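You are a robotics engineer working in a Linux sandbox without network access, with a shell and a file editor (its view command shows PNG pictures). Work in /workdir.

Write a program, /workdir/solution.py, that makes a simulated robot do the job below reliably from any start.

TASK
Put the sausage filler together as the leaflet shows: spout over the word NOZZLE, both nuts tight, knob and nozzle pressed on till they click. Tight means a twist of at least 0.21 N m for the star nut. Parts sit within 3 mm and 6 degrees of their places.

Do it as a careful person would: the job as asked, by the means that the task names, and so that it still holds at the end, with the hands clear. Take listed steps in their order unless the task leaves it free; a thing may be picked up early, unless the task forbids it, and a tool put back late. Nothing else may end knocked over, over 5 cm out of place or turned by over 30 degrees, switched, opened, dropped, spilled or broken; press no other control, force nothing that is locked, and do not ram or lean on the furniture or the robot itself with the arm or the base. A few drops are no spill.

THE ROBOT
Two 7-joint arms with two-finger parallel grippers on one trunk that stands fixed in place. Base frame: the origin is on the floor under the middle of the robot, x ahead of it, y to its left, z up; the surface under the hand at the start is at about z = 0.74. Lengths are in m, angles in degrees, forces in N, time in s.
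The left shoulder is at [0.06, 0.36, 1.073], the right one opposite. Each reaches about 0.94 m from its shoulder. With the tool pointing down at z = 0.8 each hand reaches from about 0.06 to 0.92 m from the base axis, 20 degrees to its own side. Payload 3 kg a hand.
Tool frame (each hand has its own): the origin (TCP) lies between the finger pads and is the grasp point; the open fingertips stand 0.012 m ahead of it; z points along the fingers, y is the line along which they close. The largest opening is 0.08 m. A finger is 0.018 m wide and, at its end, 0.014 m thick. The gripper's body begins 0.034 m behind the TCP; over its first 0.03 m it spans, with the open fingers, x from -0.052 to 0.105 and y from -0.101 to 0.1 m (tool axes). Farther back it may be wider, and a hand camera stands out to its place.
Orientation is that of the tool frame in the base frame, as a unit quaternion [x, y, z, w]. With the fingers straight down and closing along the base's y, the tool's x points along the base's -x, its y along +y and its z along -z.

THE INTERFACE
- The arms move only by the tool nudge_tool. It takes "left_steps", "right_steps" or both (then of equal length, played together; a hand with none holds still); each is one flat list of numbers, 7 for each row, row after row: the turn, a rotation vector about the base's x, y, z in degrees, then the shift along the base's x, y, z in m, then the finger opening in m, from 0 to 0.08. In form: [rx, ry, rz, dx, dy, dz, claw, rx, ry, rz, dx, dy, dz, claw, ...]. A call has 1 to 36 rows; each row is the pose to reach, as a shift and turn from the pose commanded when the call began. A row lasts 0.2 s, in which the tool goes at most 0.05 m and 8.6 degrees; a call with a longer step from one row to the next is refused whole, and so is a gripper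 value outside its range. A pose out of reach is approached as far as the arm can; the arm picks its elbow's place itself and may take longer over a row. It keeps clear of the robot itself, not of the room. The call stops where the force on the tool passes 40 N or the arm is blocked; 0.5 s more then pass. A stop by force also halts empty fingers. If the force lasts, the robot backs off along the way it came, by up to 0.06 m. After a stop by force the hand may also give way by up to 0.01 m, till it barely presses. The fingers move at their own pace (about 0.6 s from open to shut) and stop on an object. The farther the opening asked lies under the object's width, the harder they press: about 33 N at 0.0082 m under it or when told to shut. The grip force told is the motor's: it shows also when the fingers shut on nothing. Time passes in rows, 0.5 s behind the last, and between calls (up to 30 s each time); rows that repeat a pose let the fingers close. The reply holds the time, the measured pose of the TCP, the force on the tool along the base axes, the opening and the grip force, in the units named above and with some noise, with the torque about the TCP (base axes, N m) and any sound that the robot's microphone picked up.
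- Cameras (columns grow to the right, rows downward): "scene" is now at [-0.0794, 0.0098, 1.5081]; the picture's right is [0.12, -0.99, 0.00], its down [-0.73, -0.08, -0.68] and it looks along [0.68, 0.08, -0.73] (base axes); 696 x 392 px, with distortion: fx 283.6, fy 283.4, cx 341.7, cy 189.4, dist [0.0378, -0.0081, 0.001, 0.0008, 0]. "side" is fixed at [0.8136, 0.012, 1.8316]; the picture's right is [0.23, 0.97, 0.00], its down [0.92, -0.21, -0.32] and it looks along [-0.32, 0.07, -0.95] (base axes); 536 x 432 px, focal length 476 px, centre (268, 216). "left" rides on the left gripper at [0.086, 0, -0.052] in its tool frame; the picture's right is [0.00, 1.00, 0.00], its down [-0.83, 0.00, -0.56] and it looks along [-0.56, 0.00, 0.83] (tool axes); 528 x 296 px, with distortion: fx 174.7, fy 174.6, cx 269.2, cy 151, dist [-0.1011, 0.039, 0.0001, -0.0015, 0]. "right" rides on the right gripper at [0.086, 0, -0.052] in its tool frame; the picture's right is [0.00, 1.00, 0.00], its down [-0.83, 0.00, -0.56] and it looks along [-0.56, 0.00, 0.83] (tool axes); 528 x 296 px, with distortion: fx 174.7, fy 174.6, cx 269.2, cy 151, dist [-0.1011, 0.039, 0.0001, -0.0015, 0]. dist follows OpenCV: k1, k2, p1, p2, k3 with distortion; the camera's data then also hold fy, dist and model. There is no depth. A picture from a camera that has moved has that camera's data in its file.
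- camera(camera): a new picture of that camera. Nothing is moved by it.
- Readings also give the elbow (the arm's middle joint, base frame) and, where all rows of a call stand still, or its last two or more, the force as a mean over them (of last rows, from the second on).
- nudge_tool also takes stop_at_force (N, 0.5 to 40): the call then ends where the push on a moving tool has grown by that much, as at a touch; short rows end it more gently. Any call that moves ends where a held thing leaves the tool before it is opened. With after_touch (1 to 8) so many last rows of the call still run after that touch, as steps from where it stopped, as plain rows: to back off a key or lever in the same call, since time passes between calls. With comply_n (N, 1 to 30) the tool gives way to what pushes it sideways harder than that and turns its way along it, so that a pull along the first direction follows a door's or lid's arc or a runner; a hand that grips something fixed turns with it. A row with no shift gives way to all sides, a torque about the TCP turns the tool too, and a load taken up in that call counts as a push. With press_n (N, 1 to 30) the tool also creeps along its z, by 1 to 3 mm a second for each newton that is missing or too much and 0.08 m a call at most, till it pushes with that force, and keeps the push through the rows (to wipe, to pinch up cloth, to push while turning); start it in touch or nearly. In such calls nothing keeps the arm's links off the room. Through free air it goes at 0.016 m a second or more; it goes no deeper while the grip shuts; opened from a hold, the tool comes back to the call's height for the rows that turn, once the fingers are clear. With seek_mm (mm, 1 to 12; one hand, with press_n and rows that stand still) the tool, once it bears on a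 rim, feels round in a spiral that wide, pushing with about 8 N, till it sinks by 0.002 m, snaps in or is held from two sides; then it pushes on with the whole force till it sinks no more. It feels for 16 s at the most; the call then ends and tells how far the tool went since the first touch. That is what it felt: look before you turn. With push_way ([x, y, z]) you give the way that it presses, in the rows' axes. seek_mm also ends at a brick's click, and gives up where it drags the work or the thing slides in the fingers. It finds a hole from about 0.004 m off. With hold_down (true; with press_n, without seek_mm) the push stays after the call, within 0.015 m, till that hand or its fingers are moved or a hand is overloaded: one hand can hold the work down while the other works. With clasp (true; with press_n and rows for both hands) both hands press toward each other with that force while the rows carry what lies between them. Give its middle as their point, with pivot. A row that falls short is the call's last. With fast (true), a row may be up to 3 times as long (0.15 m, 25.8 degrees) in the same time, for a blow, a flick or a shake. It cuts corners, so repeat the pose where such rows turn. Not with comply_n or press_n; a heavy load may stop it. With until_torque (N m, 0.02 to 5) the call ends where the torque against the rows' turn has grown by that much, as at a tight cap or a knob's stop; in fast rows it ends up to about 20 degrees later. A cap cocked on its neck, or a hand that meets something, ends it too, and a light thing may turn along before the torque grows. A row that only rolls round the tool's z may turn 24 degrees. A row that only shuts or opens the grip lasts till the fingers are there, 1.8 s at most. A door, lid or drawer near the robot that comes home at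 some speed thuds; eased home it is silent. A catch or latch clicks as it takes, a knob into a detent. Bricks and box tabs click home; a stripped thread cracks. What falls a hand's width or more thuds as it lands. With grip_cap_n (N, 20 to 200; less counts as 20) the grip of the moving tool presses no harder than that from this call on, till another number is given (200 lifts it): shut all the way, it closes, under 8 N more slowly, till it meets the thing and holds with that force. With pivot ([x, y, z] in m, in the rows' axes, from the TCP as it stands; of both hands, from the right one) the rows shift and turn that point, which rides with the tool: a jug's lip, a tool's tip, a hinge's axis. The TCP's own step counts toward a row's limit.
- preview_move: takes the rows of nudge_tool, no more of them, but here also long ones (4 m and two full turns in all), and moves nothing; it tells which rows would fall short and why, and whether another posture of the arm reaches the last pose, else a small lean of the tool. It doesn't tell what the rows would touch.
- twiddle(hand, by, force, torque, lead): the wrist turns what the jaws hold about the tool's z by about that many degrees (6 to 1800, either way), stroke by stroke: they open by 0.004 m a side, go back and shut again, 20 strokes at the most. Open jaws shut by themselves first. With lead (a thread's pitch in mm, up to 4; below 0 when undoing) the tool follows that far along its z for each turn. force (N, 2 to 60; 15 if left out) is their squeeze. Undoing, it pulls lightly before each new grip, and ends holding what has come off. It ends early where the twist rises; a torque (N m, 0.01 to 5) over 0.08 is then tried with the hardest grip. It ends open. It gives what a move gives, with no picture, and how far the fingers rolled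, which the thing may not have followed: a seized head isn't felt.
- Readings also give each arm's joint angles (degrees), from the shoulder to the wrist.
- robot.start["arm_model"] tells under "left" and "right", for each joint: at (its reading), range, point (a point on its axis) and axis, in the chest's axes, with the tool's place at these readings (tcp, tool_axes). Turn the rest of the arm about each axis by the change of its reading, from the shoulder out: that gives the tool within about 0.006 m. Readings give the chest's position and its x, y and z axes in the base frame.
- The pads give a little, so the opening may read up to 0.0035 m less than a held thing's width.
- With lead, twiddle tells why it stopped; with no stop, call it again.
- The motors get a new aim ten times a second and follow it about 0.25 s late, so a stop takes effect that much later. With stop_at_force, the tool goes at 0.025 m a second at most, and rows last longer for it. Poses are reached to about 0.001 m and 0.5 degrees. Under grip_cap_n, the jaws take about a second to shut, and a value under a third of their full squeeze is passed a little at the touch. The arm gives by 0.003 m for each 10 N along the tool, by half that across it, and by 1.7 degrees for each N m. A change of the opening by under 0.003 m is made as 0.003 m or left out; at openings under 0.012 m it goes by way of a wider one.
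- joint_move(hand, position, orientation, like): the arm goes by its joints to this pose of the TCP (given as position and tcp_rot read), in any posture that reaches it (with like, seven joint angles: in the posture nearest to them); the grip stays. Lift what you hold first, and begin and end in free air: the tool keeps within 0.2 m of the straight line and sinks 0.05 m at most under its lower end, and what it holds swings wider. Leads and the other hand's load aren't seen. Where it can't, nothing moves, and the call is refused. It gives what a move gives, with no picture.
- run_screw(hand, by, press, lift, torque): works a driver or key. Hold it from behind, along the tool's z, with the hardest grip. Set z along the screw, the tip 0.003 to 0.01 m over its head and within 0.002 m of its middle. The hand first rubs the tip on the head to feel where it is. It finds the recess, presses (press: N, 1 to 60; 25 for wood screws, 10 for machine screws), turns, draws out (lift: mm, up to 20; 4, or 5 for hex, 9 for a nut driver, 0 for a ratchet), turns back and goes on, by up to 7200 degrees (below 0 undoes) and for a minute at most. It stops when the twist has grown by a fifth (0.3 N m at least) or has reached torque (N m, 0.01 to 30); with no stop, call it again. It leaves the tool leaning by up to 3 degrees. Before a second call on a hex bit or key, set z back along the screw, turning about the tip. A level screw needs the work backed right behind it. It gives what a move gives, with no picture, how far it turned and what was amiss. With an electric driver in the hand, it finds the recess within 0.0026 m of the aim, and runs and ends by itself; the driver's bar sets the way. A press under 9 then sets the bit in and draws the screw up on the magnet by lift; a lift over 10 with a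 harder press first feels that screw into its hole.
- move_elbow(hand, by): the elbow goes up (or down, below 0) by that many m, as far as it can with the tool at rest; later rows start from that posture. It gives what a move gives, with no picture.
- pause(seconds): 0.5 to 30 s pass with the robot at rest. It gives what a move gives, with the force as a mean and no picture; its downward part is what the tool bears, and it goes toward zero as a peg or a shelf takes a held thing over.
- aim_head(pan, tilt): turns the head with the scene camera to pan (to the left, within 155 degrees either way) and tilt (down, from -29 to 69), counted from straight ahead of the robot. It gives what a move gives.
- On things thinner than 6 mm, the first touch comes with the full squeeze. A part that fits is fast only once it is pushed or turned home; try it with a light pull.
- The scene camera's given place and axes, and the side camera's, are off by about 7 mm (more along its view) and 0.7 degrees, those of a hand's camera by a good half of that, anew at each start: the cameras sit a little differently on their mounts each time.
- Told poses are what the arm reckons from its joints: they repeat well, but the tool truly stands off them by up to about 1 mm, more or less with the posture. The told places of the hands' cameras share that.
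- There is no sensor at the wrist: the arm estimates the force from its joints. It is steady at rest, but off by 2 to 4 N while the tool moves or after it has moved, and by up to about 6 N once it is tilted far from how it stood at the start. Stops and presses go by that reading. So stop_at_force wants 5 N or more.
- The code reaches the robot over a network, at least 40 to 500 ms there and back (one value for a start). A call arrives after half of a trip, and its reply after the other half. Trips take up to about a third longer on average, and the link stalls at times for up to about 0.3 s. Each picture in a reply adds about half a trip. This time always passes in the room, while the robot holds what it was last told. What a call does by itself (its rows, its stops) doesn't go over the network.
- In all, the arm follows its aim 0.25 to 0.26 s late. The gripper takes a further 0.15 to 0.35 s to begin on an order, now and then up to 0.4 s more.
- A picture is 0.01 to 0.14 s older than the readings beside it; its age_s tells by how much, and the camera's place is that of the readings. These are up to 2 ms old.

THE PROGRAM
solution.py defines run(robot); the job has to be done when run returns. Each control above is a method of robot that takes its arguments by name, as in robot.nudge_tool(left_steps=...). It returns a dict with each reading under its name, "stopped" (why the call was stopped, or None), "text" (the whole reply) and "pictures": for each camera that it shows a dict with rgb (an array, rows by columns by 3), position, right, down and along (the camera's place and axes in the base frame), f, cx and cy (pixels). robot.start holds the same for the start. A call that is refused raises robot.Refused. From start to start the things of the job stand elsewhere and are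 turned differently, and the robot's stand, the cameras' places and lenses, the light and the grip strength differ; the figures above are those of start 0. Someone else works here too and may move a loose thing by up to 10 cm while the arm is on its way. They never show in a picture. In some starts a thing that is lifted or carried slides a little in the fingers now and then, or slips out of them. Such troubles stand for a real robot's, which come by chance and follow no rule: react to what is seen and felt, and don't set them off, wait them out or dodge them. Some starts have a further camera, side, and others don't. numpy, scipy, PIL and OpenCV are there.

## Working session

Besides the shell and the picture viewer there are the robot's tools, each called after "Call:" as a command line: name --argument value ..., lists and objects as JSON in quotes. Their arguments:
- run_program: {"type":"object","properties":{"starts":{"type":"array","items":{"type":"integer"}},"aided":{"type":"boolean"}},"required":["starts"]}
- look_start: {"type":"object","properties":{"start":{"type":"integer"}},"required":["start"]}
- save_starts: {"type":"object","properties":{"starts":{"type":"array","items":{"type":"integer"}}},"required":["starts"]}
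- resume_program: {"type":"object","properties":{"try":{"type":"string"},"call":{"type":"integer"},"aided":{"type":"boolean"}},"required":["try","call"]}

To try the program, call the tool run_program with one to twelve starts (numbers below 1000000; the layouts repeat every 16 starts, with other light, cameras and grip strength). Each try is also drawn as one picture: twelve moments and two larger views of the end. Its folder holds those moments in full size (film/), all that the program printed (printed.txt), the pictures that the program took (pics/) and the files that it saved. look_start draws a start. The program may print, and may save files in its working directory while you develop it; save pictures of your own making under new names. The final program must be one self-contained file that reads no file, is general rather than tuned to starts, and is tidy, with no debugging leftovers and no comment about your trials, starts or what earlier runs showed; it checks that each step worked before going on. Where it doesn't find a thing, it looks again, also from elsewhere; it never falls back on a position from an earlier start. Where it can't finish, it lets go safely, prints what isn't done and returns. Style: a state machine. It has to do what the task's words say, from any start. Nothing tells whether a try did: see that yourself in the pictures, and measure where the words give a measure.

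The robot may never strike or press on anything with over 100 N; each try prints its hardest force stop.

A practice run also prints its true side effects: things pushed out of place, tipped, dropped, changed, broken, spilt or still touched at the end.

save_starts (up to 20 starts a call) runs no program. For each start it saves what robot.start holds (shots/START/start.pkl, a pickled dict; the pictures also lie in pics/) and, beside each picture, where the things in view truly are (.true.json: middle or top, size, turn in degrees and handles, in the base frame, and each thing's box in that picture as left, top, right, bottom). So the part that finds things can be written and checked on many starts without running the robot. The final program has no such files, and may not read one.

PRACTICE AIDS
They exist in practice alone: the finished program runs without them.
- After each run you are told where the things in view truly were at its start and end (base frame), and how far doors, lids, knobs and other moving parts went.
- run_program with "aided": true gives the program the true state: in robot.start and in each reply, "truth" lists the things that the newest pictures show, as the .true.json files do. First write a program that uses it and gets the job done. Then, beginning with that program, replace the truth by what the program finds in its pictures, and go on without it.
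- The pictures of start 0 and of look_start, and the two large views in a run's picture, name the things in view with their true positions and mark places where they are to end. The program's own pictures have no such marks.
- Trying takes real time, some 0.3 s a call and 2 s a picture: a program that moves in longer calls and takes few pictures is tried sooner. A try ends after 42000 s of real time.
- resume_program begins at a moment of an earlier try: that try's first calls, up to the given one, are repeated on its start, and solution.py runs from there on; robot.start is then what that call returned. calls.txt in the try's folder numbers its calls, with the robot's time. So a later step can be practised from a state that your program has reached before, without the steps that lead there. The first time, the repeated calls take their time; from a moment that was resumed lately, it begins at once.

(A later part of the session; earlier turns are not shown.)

```bash
cd /workdir && cat src/20_view.py src/25_calib.py src/40_arm.py
```

```text
# ---------------------------------------------------------------- pictures

def sample(image, uv):
    shape = uv.shape[:-1]
    if uv.size == 0:
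        return np.zeros(shape + image.shape[2:], np.float32)
    uv = uv.reshape(-1, 2).astype(np.float32)
    pad = -len(uv) % 256
    grid = np.vstack([uv, np.zeros((pad, 2), np.float32)]).reshape(-1, 256, 2)
    out = cv2.remap(image, grid, None, cv2.INTER_LINEAR, borderMode=cv2.BORDER_CONSTANT)
    return out.reshape(len(uv) + pad, -1)[:len(uv)].reshape(shape + image.shape[2:])


class View:
    """One picture with its camera, and the hand that carried it, if any."""

    def __init__(self, picture, mount=None, opening=None):
        self.rgb = np.ascontiguousarray(picture["rgb"][..., :3])
        self.size = np.array(self.rgb.shape[1::-1])
        self.told_focal = np.array([picture["f"], picture.get("fy", picture["f"])], float)
        self.centre = np.array([picture["cx"], picture["cy"]], float) - 0.5
        self.dist = np.array(picture.get("dist", np.zeros(5)), float)
        u, _, vt = np.linalg.svd(np.array([picture["right"], picture["down"], picture["along"]], float).T)
        self.told = pose(picture["position"], u @ vt)
        self.opening = opening
        self.tool = None if opening is None else self.told @ inverse(CAMERA)
        self._tensor = None
        self.remount(np.zeros(7) if mount is None else mount)

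    def remount(self, mount):
        """Corrects the told camera by a shift and a turn in its own axes and a share of its focal length."""
        self.pose = self.told @ pose(mount[:3], Rotation.from_rotvec(mount[3:6]).as_matrix())
        self.focal = self.told_focal * (1 + mount[6])
        self.eye = self.pose[:3, 3]

    def project(self, points):
        p = (points - self.eye) @ self.pose[:3, :3]
        ahead = p[..., 2] > 0.01
        x, y = (np.clip(p[..., k] / np.where(ahead, p[..., 2], 1.0), -3, 3) for k in (0, 1))
        k1, k2, p1, p2, k3 = self.dist
        rr = x * x + y * y
        radial = 1 + rr * (k1 + rr * (k2 + rr * k3))
        uv = np.stack([x * radial + 2 * p1 * x * y + p2 * (rr + 2 * x * x),
                       y * radial + p1 * (rr + 2 * y * y) + 2 * p2 * x * y], -1) * self.focal + self.centre
        uv[~ahead | (rr > 4.5)] = -999.0
        return uv

    def shows(self, uv, margin=3):
        return np.all((uv > margin) & (uv < self.size - 1 - margin), -1)

    def rays(self, uv):
        """Directions through these pixels, in the camera's own axes, with z = 1."""
        lens = np.array([[self.focal[0], 0, self.centre[0]], [0, self.focal[1], self.centre[1]], [0, 0, 1]])
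        xy = cv2.undistortPointsIter(np.asarray(uv, float).reshape(-1, 1, 2), lens, self.dist, None, None,
                                     (cv2.TERM_CRITERIA_COUNT, 30, 0)).reshape(-1, 2)
        return np.c_[xy, np.ones(len(xy))]

    @property
    def tensor(self):
        """The colour gradient's outer product relative to the local brightness, at twice the resolution."""
        if self._tensor is None:
            big = cv2.resize(self.rgb.astype(np.float32), None, fx=2, fy=2, interpolation=cv2.INTER_CUBIC)
            r, g, b = cv2.split(big)
            grey = cv2.GaussianBlur((r + g + b) / 3, (0, 0), 1.1)
            gain = 1 / (cv2.GaussianBlur(grey, (0, 0), 5) + 30)
            out = np.zeros(big.shape, np.float32)
            for channel in (grey, cv2.GaussianBlur(r - b, (0, 0), 1.6) * 0.8,
                            cv2.GaussianBlur(g - (r + b) / 2, (0, 0), 1.6) * 0.8):
                gx, gy = (cv2.Sobel(channel, cv2.CV_32F, dx, 1 - dx) * gain / 4 for dx in (1, 0))
                out += cv2.merge([gx * gx, gx * gy, gy * gy])
            self._tensor = out
        return self._tensor

    def edge(self, uv, normal):
        """How strong an edge runs through each pixel across the given normal."""
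        j = sample(self.tensor, uv * 2 + 0.5)
        nx, ny = normal[..., 0], normal[..., 1]
        across = j[..., 0] * nx * nx + 2 * j[..., 1] * nx * ny + j[..., 2] * ny * ny
        return np.sqrt(np.maximum(3 * across - 2 * (j[..., 0] + j[..., 2]), 0))

    def behind_fingers(self, points):
        hidden = np.zeros(len(points), bool)
        if self.tool is None:
            return hidden
        back = inverse(self.tool)
        p, eye = apply(back, points), apply(back, self.eye)
        for side in (1, -1):
            for (y0, z0), (y1, z1), thick, half in FINGER_LINKS:
                along = unit([0, side * (y1 - y0), z1 - z0])
                axes = np.array([EX, np.cross(along, EX), along])
                middle = np.array([0, side * (self.opening / 2 + (y0 + y1) / 2), (z0 + z1) / 2])
                extent = np.array([half, thick / 2, math.hypot(y1 - y0, z1 - z0) / 2])
                a, d = (p - middle) @ axes.T, (eye - p) @ axes.T + 1e-9
                t0, t1 = (-extent - a) / d, (extent - a) / d
                hidden |= np.maximum(np.minimum(t0, t1).max(1), 0) < np.minimum(np.maximum(t0, t1).min(1), 1)
        return hidden

    def sees(self, points, others=()):
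        """Which points lie in the picture, hidden neither by the fingers nor by the other (shape, pose)s."""
        seen = self.shows(self.project(points)) & ~self.behind_fingers(points)
        for shape, place in others:
            i = np.flatnonzero(seen)
            ray, to = unit(self.eye - points[i]), apply(place, shape.middle) - points[i]
            i = i[np.linalg.norm(np.cross(ray, to), axis=1) < shape.radius]
            if len(i):
                back = inverse(place)
                eye, p = apply(back, self.eye), apply(back, points[i])
                seen[i] = ~shape.blocks(p + unit(eye - p) * MM, eye)
        return seen

    def normals(self, points, tangents):
        uv = self.project(points)
        along = self.project(points + tangents * 1e-4) - uv
        return uv, unit(along[:, ::-1] * [1, -1])

    def match(self, uv, normal, reach):
        """Offsets along the normals to the best edges nearby, and how far each may be trusted."""
        step = 0.5 if reach > 2 else 0.25
        offsets = np.arange(-reach - step, reach + 1.5 * step, step)
        strength = self.edge(uv[:, None] + offsets[:, None] * normal[:, None], normal[:, None])
        left, mid, right = strength[:, :-2], strength[:, 1:-1], strength[:, 2:]
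        merit = mid / (mid + EDGE) * ((mid >= left) & (mid > right))
        merit = merit ** 2 * np.exp(-0.5 * (offsets[1:-1] / (0.6 * reach)) ** 2)
        rows, k = np.arange(len(uv)), merit.argmax(1)
        left, mid, right = left[rows, k], mid[rows, k], right[rows, k]
        fine = np.clip((right - left) / np.maximum(2 * (2 * mid - left - right), 1e-9), -0.5, 0.5)
        return offsets[k + 1] + fine * step, (mid / (mid + EDGE)) ** 2 * (merit[rows, k] > 0)


EDGE = 0.05
CAMERA = pose([0.0863, 0.0, -0.052], np.array([EY, unit([-0.827, 0, -0.5622]), unit([-0.5622, 0, 0.827])]).T)
FINGER_LINKS = [((0.0070, -0.0072), (0.0070, 0.0130), 0.0156, 0.0098),
                ((0.0120, -0.0040), (0.0240, -0.0280), 0.0080, 0.0110),
                ((0.0130, -0.0240), (0.0130, -0.0420), 0.0280, 0.0110)]


def outline_in(view, shape, place, others, most):
    """The part's edges that this view shows: points, pixels, normals and which are silhouette."""
    points, tangents, rim = shape.contour(apply(inverse(place), view.eye), most)
    points, tangents = apply(place, points), tangents @ place[:3, :3].T
    keep = view.sees(points, others) & (np.abs(np.sum(unit(view.eye - points) * tangents, 1)) < 0.97)
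    return (points[keep], *view.normals(points[keep], tangents[keep]), rim[keep])


def leeway(shift, degrees, axes=None):
    """The information matrix of a pose known to these spreads along and about the axes."""
    spread = np.r_[np.broadcast_to(shift, 3), np.radians(np.broadcast_to(degrees, 3))]
    frame = np.kron(np.eye(2), np.eye(3) if axes is None else axes)
    return frame @ np.diag(spread ** -2.0) @ frame.T


def fit(shape, guess, views, prior, others=(), reaches=(5, 4, 3, 2, 1.5, 1.2), most=240, pivot=None):
    """Moves the part from the guess till its edges lie on those in the views."""
    pivot = shape.middle if pivot is None else pivot
    place = guess
    for reach in reaches:
        centre = apply(place, pivot)
        away = np.r_[centre - apply(guess, pivot), rotvec(place[:3, :3] @ guess[:3, :3].T)]
        rows, misses, trusts = [], [], []
        for view in views:
            points, uv, normal, _ = outline_in(view, shape, place, others, most)
            if len(points) < 6:
                continue
            miss, trust = view.match(uv, normal, reach)
            slope = np.stack([np.sum((view.project(points + 1e-4 * e) - uv) * normal, 1) for e in np.eye(3)], 1) * 1e4
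            rows.append(np.c_[slope, np.cross(points - centre, slope)])
            misses.append(miss)
            trusts.append(trust)
        if not rows:
            break
        rows, misses, trusts = np.vstack(rows), np.concatenate(misses), np.concatenate(trusts)
        step = np.zeros(6)
        for _ in range(4):
            weight = trusts / (1 + ((misses - rows @ step) / (0.35 * reach)) ** 2) / max(reach / 1.5, 1) ** 2
            step = np.linalg.solve(rows.T * weight @ rows + prior, rows.T * weight @ misses - prior @ away)
        place = shifted(turned(place, Rotation.from_rotvec(step[3:]).as_matrix(), centre), step[:3])
    return place


def agreement(shape, place, views, others=(), most=240):
    """From 0 to 1: how much of the part's visible edge lies on edges in the views."""
    total = count = 0.0
    for view in views:
        points, uv, normal, rim = outline_in(view, shape, place, others, most)
        if len(points):
            miss, trust = view.match(uv, normal, 1.5)
            weight = np.where(rim, 1.0, 0.5)
            total += np.sum(weight * np.sqrt(trust) * np.exp(-0.5 * (miss / 0.8) ** 2))
            count += weight.sum()
    return total / (count + 5)


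# ---------------------------------------------------------------- calibration

FINGER_EDGES = [((8.7, 8.3, -4.45), (8.7, 3.1, -4.45), 6), ((8.7, 9.38, -2.2), (8.7, 9.28, 8.3), 14),
                ((8.7, 13.5, 10.6), (8.7, 3.1, 10.6), 9), ((8.7, 14.31, 8.6), (8.7, 14.4, -0.8), 14),
                ((8.9, 16.1, -5.7), (9.9, 24.0, -19.1), 16), ((-8.7, 3.7, -4.45), (-8.7, 7.3, -4.45), 4)]
MOUNT_SPREAD = np.array([3 * MM, 3 * MM, 6 * MM, 0.005, 0.005, 0.005, 0.006])


def finger_edges(view):
    """The fingers' sharp edges, as points and tangents in the base frame."""
    points, tangents = [], []
    for a, b, count in FINGER_EDGES:
        for mirror in ([1, 1, 1], [1, -1, 1]):
            points.append((np.linspace(a, b, count) * MM + EY * view.opening / 2) * mirror)
            tangents.append(np.tile(unit(np.subtract(b, a)) * mirror, (count, 1)))
    return apply(view.tool, np.vstack(points)), np.vstack(tangents) @ view.tool[:3, :3].T


def lattice(*spans):
    """All combinations from (reach, step) spans about zero."""
    axes = [np.arange(-round(reach / step), round(reach / step) + 1) * step for reach, step in spans]
    return np.stack(np.meshgrid(*axes, indexing="ij"), -1).reshape(-1, len(axes))


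def edge_votes(view, points, normal, shifts):
    """For each shift of the points, the edge strength that they collect."""
    strength = view.edge(view.project(points + shifts[:, None]), normal)
    return (strength / (strength + EDGE)).sum(1)


def rough_mount(views):
    """The camera's shift on its mount, from where the fingers show."""
    shifts = lattice((9 * MM, 0.9 * MM), (9 * MM, 0.9 * MM), (17 * MM, 1.7 * MM))
    votes = np.zeros(len(shifts))
    for view in views:
        points, tangents = (x[::2] for x in finger_edges(view))
        votes += edge_votes(view, points, view.normals(points, tangents)[1], -shifts @ view.pose[:3, :3].T)
    return np.r_[shifts[votes.argmax()], np.zeros(4)]


def calibrate(groups, mounts, stand):
    """Fits the hand cameras' mounts and the stand's place together, to the fingers' and the stand's edges."""
    mounts = np.array(mounts)
    count = mounts.size + 4
    for reach in (4, 3, 2, 2, 1.5, 1.5, 1.2):
        spread = np.r_[np.tile(MOUNT_SPREAD, len(groups)), 0.05, 0.05, 0.05, 0.5]
        normal_matrix = np.diag(spread ** -2.0)
        pull = -np.r_[mounts.ravel(), np.zeros(4)] / spread ** 2
        for k, views in enumerate(groups):
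            for view in views:
                view.remount(mounts[k])
                fingers, tangents = finger_edges(view)
                uv, normal = view.normals(fingers, tangents)
                points, stand_uv, stand_normal, _ = outline_in(view, SHAPES["stand"], stand, (), 300)
                points, uv, normal = np.vstack([fingers, points]), np.vstack([uv, stand_uv]), np.vstack([normal, stand_normal])
                on_stand = np.arange(len(points)) >= len(fingers)
                miss, trust = view.match(uv, normal, reach)
                weight = trust * view.shows(uv) * np.where(on_stand, 0.3, 1.0) / (1 + (miss / (0.35 * reach)) ** 2)
                rows = np.zeros((len(points), count))
                for i, move in enumerate((EX, EY, EZ, np.cross(EZ, points - stand[:3, 3]))):
                    rows[:, i - 4] = np.sum((view.project(points + 1e-5 * move) - uv) * normal, 1) * 1e5 * on_stand
                for i, change in enumerate(np.eye(7) * 1e-5):
                    view.remount(mounts[k] + change)
                    rows[:, 7 * k + i] = np.sum((view.project(points) - uv) * normal, 1) * 1e5
                normal_matrix += rows.T * weight @ rows
                pull += rows.T * weight @ miss
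        step = np.linalg.solve(normal_matrix, pull)
        mounts = mounts + step[:-4].reshape(mounts.shape)
        stand = pose(stand[:3, 3] + step[-4:-1], turn(EZ, math.degrees(step[-1])) @ stand[:3, :3])
    for mount, views in zip(mounts, groups):
        for view in views:
            view.remount(mount)
    return mounts, stand


def redness(rgb):
    r, g, b = cv2.split(rgb.astype(np.float32))
    return (np.clip((r / (g + 8) - 1.35) / 0.3, 0, 1) * (b > 0.72 * g) * (r > 1.05 * b)).astype(np.float32)


def rough_stand(views, height):
    """Where a red plate of the stand's size lies at about this height, and how well it shows (0 to 1)."""
    cell = 3 * MM
    x, y = np.meshgrid(np.arange(0.15, 1.1, cell), np.arange(-0.7, 0.7, cell), indexing="ij")
    points = np.dstack([x, y, np.full_like(x, height)])
    red = np.sort([sample(redness(view.rgb), view.project(points)) for view in views], 0)[-2:].mean(0)
    u, v = lattice((0.135, cell), (0.135, cell)).T
    best = (-1.0, None)
    for yaw in range(-90, 90, 5):
        a, b = np.abs(np.c_[u, v, 0 * u] @ turn(EZ, yaw))[:, :2].T
        inner, outer = (a < 0.055) & (b < 0.09), (a < 0.075) & (b < 0.11)
        kernel = inner / inner.sum() - (outer & ~inner) / (outer & ~inner).sum()
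        score = cv2.filter2D(red, -1, kernel.reshape(int(math.sqrt(len(u))), -1).astype(np.float32))
        i = np.unravel_index(score.argmax(), score.shape)
        if score[i] > best[0]:
            best = (float(score[i]), pose([x[i], y[i], height - PLATE_TOP], turn(EZ, yaw)))
    return best


def search(shape, guess, views, shifts, yaws=(0,), others=(), most=90):
    """The best of the guess's shifted and turned copies, by the edge strength under their outlines."""
    best = (-1.0, guess)
    for yaw in yaws:
        place = turned(guess, turn(EZ, yaw), apply(guess, shape.middle))
        votes, count = np.zeros(len(shifts)), 5
        for view in views:
            points, _, normal, _ = outline_in(view, shape, place, others, most)
            if len(points):
                votes += edge_votes(view, points, normal, shifts)
                count += len(points)
        if votes.max() / count > best[0]:
            best = (votes.max() / count, shifted(place, shifts[votes.argmax()]))
    return best[1]


# ---------------------------------------------------------------- arms

DOWN = np.diag([-1.0, 1.0, -1.0])
OPEN = 0.08


def attitude(yaw=0.0, tilt=0.0):
    """The tool's axes. At yaw 0 the camera is on the robot's side; a tilt of 34 makes it look straight down."""
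    return turn(EZ, yaw) @ turn(EY, tilt) @ DOWN


def looking_at(target, rotation, distance):
    return pose(target - rotation @ apply(CAMERA, EZ * distance), rotation)


class Arm:
    """One arm with its gripper and camera. Its readings come from the rig's latest reply."""

    def __init__(self, rig, side):
        self.rig, self.side = rig, side
        self.sign = 1 if side == "left" else -1
        self.claw = OPEN
        self.mount = np.zeros(7)
        self.offset = np.zeros(3)

    def reading(self, name):
        return self.rig.readings[f"{self.side}_{name}"]

    @property
    def pose(self):
        return pose(self.position, Rotation.from_quat(self.reading("tcp_rot")).as_matrix())

    @property
    def position(self):
        return self.reading("position") + self.offset

    @property
    def opening(self):
        return self.reading("width")

    @property
    def force(self):
        return np.array(self.reading("contact_force"), float)

    def split(self, rotation):
        """An attitude as a lean from the vertical and a yaw, the yaw within the wrist's range."""
        lean = swing(-EZ, rotation[:, 2])
        middle = -55.0 * self.sign
        return rotvec(lean), middle + wrap(heading(lean.T @ rotation[:, 1]) - 90 - middle)

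    def line(self, start, end, step=0.04, spin=7.5):
        """Poses from start to end, at most one row's way apart."""
        (lean0, yaw0), (lean1, yaw1) = self.split(start[:3, :3]), self.split(end[:3, :3])
        sweep = math.hypot(math.degrees(np.linalg.norm(lean1 - lean0)), yaw1 - yaw0) * 1.1
        count = max(1, math.ceil(np.linalg.norm(end[:3, 3] - start[:3, 3]) / step), math.ceil(sweep / spin))
        return [pose(start[:3, 3] + (end[:3, 3] - start[:3, 3]) * s,
                     Rotation.from_rotvec(lean0 + (lean1 - lean0) * s).as_matrix() @ attitude(yaw0 + (yaw1 - yaw0) * s))
                for s in np.arange(1, count + 1) / count]

    def rows(self, poses):
        here = self.pose
        return {f"{self.side}_steps": [float(v) for t in poses for v in (
            *np.degrees(rotvec(t[:3, :3] @ here[:3, :3].T)), *(t[:3, 3] - here[:3, 3]), self.claw)]}

    def play(self, poses, **options):
        """Runs through the poses; tells why the arm stopped, or None."""
        while poses:
            here = self.pose
            far = [np.linalg.norm(rotvec(t[:3, :3] @ here[:3, :3].T)) > 2.6 for t in poses[:36]] + [True]
            count = far.index(True)
            stopped = self.rig.call("nudge_tool", **self.rows(poses[:count]), **options)["stopped"]
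            if stopped:
                return stopped
            poses = poses[count:]
        return None

    def path(self, targets, step=0.04, spin=7.5):
        poses = [self.pose]
        for target in targets:
            poses += self.line(poses[-1], target, step, spin)
        return poses[1:]

    def move(self, *targets, claw=None, step=0.04, spin=7.5, rest=1, **options):
        self.claw = self.claw if claw is None else float(np.clip(claw, 0, OPEN))
        poses = self.path(targets, step, spin)
        return self.play(poses + poses[-1:] * rest, **options)

    def shift(self, by, **options):
        return self.move(shifted(self.pose, by), **options)

    def grip(self, claw, **options):
        self.claw = float(np.clip(claw, 0, OPEN))
        self.play([self.pose] * 3, **options)

    def look(self):
        picture = self.rig.call("camera", camera=self.side)["pictures"][self.side]
        view = View(picture, self.mount, self.opening)
        self.offset = view.tool[:3, 3] - self.reading("position")
        return view


class Rig:
    """The robot's interface, with the latest readings and sounds."""

    def __init__(self, robot):
        self.robot = robot
        self.readings = dict(robot.start)
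        self.left, self.right = Arm(self, "left"), Arm(self, "right")
        self.arms = (self.left, self.right)

    def call(self, tool, **arguments):
        reply = getattr(self.robot, tool)(**arguments)
        self.readings.update(reply)
        return reply
```

```bash
cd /workdir && cat exp/common.py exp/m1.py dev.py; ls runs/006_start0
```

```text
def mm(v): return np.round(np.asarray(v)*1e3,1)
def show(p): return f"{mm(p[:3,3])} lean{np.round(np.degrees(p[:2,2]),1)} yaw{heading(p[:3,0]):.1f}"
def showh(h): return f"{mm(h[:3,3])} ax{np.round(h[:3,2],3)}"
def survey(rig):
    _,st=rough_stand([View(rig.robot.start['pictures'][c]) for c in('scene','left','right')],0.766); S=st[:3,3]+[0,0,0.008]
    for A in rig.arms: park(A)
    G=[]
    for A in rig.arms:
        g=A.sign; G.append([])
        for (x,y),yaw,tilt,d,w in [((-0.04,0.34),0,20,0.33,0.08),((0.02,0.36),45,15,0.33,0.05),((-0.08,0.28),-70,15,0.33,0.02),((0.02,0.08),-50,20,0.33,0.065),((-0.12,0.08),0,25,0.31,0.035),((0.0,0.12),0,0,0.37,0.08)]:
            A.move(looking_at(S+[x,g*y,0],attitude(g*yaw,tilt),d),claw=w,rest=2); G[-1].append(A.look())
        park(A)
    M=[rough_mount(g[:3]) for g in G]
    for g,m in zip(G,M):
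        for v in g: v.remount(m)
    vs=[g[i] for g in G for i in (3,4)]
    _,st=rough_stand(vs,0.766)
    st=search(SHAPES['stand'],st,vs,lattice((6*MM,2*MM),(6*MM,2*MM),(12*MM,3*MM)),(-4,-2,0,2,4))
    M,st=calibrate(G,M,st)
    for A,m in zip(rig.arms,M): A.mount=m
    note('stand',show(st)); return st,G[0]+G[1]
def park(A): A.move(pose([*A.position[:2],max(A.position[2],1.05)],A.pose[:3,:3]),pose([0.35,A.sign*0.5,1.1],attitude()))
def seed(rig,name,k=0):
    t=[t for t in rig.robot.start['truth'] if name in t['name']][k]; c=np.array(t['centre'])
    if name=='head': return pose(c+[0.0105,0,-0.0235])
    R=turn(EZ,t['yaw'])@turn(EY,t['tilt'])
    if name=='bar': R=turn(EZ,t['yaw']+90)
    if name=='nut': R=turn(EZ,t['yaw']-18)
    return pose(c-R@[0,0,t['size'][2]/2],R)
def precise(A,t):
    s=A.move(t,step=0.02,rest=2)
    if not s and np.linalg.norm(A.position-t[:3,3])>0.0003: s=A.move(t,rest=2)
    return s
def pick(rig,A,name,guess,grasp,claw,views,back=0.06,free=(0.1,0.1,5)):
    sh=SHAPES[name]; TAG[0]='pick '+name
    guess=fit(sh,guess,views,leeway([.002,.002,.0007],free)); t=grasp(guess)
    A.move(pose([*A.position[:2],1.03],A.pose[:3,:3]),pose([*t[:2,3],1.03],t[:3,:3]),shifted(t,[0,0,back]),claw=0.08,rest=2); v=A.look()
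    p=fit(sh,guess,[v],leeway([.002,.002,.0004],free)); note(name,'far',show(guess),'near',show(p),agreement(sh,p,[v])); t=grasp(p)
    A.move(shifted(t,[0,0,0.025]),claw=claw,rest=2); precise(A,t); A.grip(0.0)
    h=inverse(A.pose)@p; rig.call('pause',seconds=0.5,) ; A.shift([0,0,0.04],step=0.015,rest=2)
    return held(A,name,h)
def held(A,name,h):
    v=A.look(); sh=SHAPES[name]; TAG[0]='held '+name
    p=fit(sh,v.tool@h,[v],leeway([.002,.001,.001],[1,2,3],v.tool[:3,:3]),pivot=inverse(h)[:3,3]); h2=inverse(v.tool)@p
    note(name,'held',showh(h),'->',showh(h2),agreement(sh,p,[v])); LOG[-1]['items']=[(name,p)]; return h2
def over(A,t,z):
    A.move(pose([*A.position[:2],z],A.pose[:3,:3]),pose([*t[:2,3],z],t[:3,:3]))
def refit(A,name,guess,others):
    v=A.look(); sh=SHAPES[name]; p=fit(sh,guess,[v],leeway([.002,.002,.0005],[0.1,0.1,1]),[(SHAPES[n],q) for n,q in others]); note(name,'seen',show(guess),'->',show(p),agreement(sh,p,[v],[(SHAPES[n],q) for n,q in others])); LOG[-1]['items']=[(name,p)]+others; return p
def lower(A,t,extra=0.003,force=8):
    s=A.move(shifted(t,[0,0,-extra]),step=0.004,stop_at_force=force,rest=0); note('lowered: left',mm(A.position-t[:3,3]),s); return s
def tr(rig,name):
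    rig.call('camera',camera='scene'); note('TRUTH',[(t['centre'],t['yaw'],t['tilt']) for t in truth(rig,name)])
def main(robot):
    rig=Rig(robot); L,R=rig.arms; st,views=survey(rig); S=st[:3,3]
    # head
    h=pick(rig,L,'head',seed(rig,'head'),lambda p:pose(apply(p,[-0.0325,0,0.048]),attitude(-90)),0.024,views)
    goal=shifted(st,[0,0,0.014]); t=goal@inverse(h); over(L,t,1.02); precise(L,shifted(t,[0,0,0.02]))
    h=held(L,'head',h); st=refit(L,'stand',st,[('head',L.pose@h)]); goal=shifted(st,[0,0,0.014]); t=goal@inverse(h)
    precise(L,shifted(t,[0,0,0.008])); lower(L,t); L.grip(0.02); L.shift([0,0,0.04]); head=refit(L,'head',goal,[]); L.shift([0,0,0.12]); tr(rig,'head')
    # ring
    h=pick(rig,L,'ring',seed(rig,'ring'),lambda p:pose(p[:3,3]+[-0.0265,0,0.0125],attitude(-90)),0.024,views)
    goal=shifted(head,[0,0,0.047]); t=goal@inverse(h); over(L,t,1.02); precise(L,shifted(t,[0,0,0.015]))
    h=held(L,'ring',h); head=refit(L,'head',head,[('ring',L.pose@h)]); goal=shifted(head,[0,0,0.047]); t=goal@inverse(h)
    precise(L,shifted(t,[0,0,0.004])); lower(L,t,force=6); L.shift([0,0,0.001]); L.grip(0.02); L.shift([0,0,0.04]); refit(L,'ring',shifted(head,[0,0,0.033]),[('head',head)]); L.shift([0,0,0.12]); tr(rig,'ring')
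    # barrel
    h=pick(rig,L,'barrel',seed(rig,'barrel'),lambda p:pose(p[:3,3]+[0,0,0.098],attitude(-90)),0.08,views)
    goal=shifted(head,[0,0,0.038]); t=goal@inverse(h); over(L,t,1.07); precise(L,shifted(t,[0,0,0.025]))
    h=held(L,'barrel',h); refit(L,'head',head,[('barrel',L.pose@h)]); t=goal@inverse(h)
    precise(L,shifted(t,[0,0,0.012])); lower(L,t); L.grip(0.08); L.shift([0,0,0.05]); barrel=refit(L,'barrel',goal,[('head',head)]); tr(rig,'barrel')
    # plunger
    h=pick(rig,L,'plunger',seed(rig,'plunger'),lambda p:pose(p[:3,3]+[0,0,0.160],attitude(-90)),0.04,views)
    goal=shifted(barrel,[0,0,0.105]); t=goal@inverse(h); over(L,t,1.12); precise(L,shifted(t,[0,0,0.015]))
    h=held(L,'plunger',h); barrel=refit(L,'barrel',barrel,[('plunger',L.pose@h)]); t=shifted(barrel,[0,0,0.105])@inverse(h)
    precise(L,shifted(t,[0,0,0.004])); lower(L,shifted(t,[0,0,-0.105]),force=10); L.grip(0.04); L.shift([0,0,0.05]); pl=refit(L,'plunger',barrel,[('barrel',barrel)]); tr(rig,'plunger'); park(L)
    # bar
    h=pick(rig,R,'bar',seed(rig,'bar'),lambda p:pose(p[:3,3]+[0,0,0.015],attitude(90+heading(p[:3,0]))),0.06,views)
    goal=shifted(st,[0,0,0.188]); t=goal@inverse(h); over(R,t,1.03); precise(R,shifted(t,[0,0,0.008]))
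    h=held(R,'bar',h); st2=refit(R,'stand',st,[('bar',R.pose@h),('barrel',barrel),('head',head)]); t=shifted(st2,[0,0,0.188])@inverse(h)
    precise(R,shifted(t,[0,0,0.003])); lower(R,shifted(t,[0,0,-0.031]),force=8); R.shift([0,0,0.001]); R.grip(0.05); R.shift([0,0,0.05]); bar=refit(R,'bar',shifted(st,[0,0,0.157]),[]); tr(rig,'bar')
    park(R)
import glob,pickle,sys,time,json
exec(''.join(open(f).read() for f in sorted(glob.glob('/workdir/src/[0-9]*.py'))))
np.set_printoptions(precision=4, suppress=True, linewidth=170)
def toolpose(r,side): return pose(r[side+'_position'],Rotation.from_quat(r[side+'_tcp_rot']).as_matrix())
def mnt(x): return pose(x[:3],Rotation.from_rotvec(x[3:]).as_matrix())
def overlay(view,items,s=4,pad=12,others=(),box=None,gamma=0.7):
    pts=[]
    for k,(sh,pl) in enumerate(items):
        p,uv,n,rim=outline_in(view,sh,pl,list(others)+[x for j,x in enumerate(items) if j!=k],500); pts.append(uv)
    al=np.vstack(pts) if pts else np.zeros((0,2))
    if box is None:
        if len(al)==0: return np.zeros((20,20,3),np.uint8)
        box=np.r_[np.maximum(al.min(0)-pad,0),np.minimum(al.max(0)+pad,view.size)].astype(int)
    x0,y0,x1,y1=box
    if s is None or s>20: s=min((s or 400)/max(x1-x0,y1-y0),8)
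    im=(255*(view.rgb[y0:y1,x0:x1,::-1]/255.)**gamma).astype(np.uint8)
    im=cv2.resize(im,None,fx=s,fy=s,interpolation=cv2.INTER_CUBIC)
    for u in al:
        q=np.round((u-[x0,y0]+0.5)*s-0.5).astype(int); cv2.rectangle(im,tuple(q),tuple(q+(1 if s>2.5 else 0)),(0,255,0),-1)
    return im[::-1,::-1].copy() if view.tool is not None else im
def sheet(ims,path,width=1600):
    rows=[];cur=[]
    for im in ims:
        if cur and sum(i.shape[1] for i in cur)+im.shape[1]>width: rows.append(cur);cur=[]
        cur.append(im)
    rows.append(cur); out=[]
    W=max(sum(i.shape[1] for i in r) for r in rows)
    for r in rows:
        h=max(i.shape[0] for i in r); a=np.hstack([cv2.copyMakeBorder(i,0,h-i.shape[0],0,0,0) for i in r]); out.append(cv2.copyMakeBorder(a,0,2,0,W-a.shape[1],0))
    cv2.imwrite(path,np.vstack(out))
def refine_profile(shape,obs,reach=2.0,sd=1.0):
    """obs: list of (view,pose,others). prints LS corrections of the profile vertices"""
    offs=np.cumsum([0]+[2*len(l.profile) for l in shape.lathes]); n=offs[-1]; H=np.eye(n)/sd**2; g=np.zeros(n); 
    for v,pl,others in obs:
        P,uv,nr,rim=outline_in(v,shape,pl,others,1500)
        if len(P)==0: continue
        m,tr=v.match(uv,nr,reach); w=tr/(1+(m/(0.5*reach))**2)*0.3
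        slope=np.stack([np.sum((v.project(P+1e-4*e)-uv)*nr,1) for e in np.eye(3)],1)*1e4*MM
        loc=apply(inverse(pl),P)
        for p,sl,mm,ww in zip(loc,slope@pl[:3,:3],m,w):
            best=None
            for li,l in enumerate(shape.lathes):
                q=apply(l.back,p); sc=l.scale[int((math.atan2(q[1],q[0])+np.pi)*360/np.pi)] if not l.round else 1
                rz_=np.array([flat(q)/sc,q[2]]); a=l.profile; b=np.roll(a,-1,0)
                s=np.clip(np.sum((rz_-a)*(b-a),1)/np.maximum(np.sum((b-a)**2,1),1e-12),0,1); d=np.linalg.norm(a+(b-a)*s[:,None]-rz_,axis=1); i=d.argmin()
                if best is None or d[i]<best[0]: best=(d[i],li,i,s[i],l.frame[:3,:3]@unit([q[0],q[1],0])*(1 if l.round else min(sc,1)),l.frame[:3,2])
            _,li,i,s,er,ez=best; J=np.zeros(n); k=len(shape.lathes[li].profile)
            for j,ws in ((i,1-s),((i+1)%k,s)): J[offs[li]+2*j]+=ws*sl@er; J[offs[li]+2*j+1]+=ws*sl@ez
            H+=ww*np.outer(J,J); g+=ww*J*mm
    d=np.linalg.solve(H,g); s=np.sqrt(np.diag(np.linalg.inv(H)))
    for li,l in enumerate(shape.lathes):
        dd=d[offs[li]:offs[li+1]].reshape(-1,2); ss=s[offs[li]:offs[li+1]].reshape(-1,2)
        print('   ',' '.join(f"({p[0]+e[0]:.1f}{'?' if q[0]>0.6*sd else ''},{p[1]+e[1]:.1f}{'?' if q[1]>0.6*sd else ''})" for p,e,q in zip(l.profile/MM,dd,ss)))
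calls.txt
film
film.png
log.pkl
log.txt
pics
printed.txt
solution.py
```

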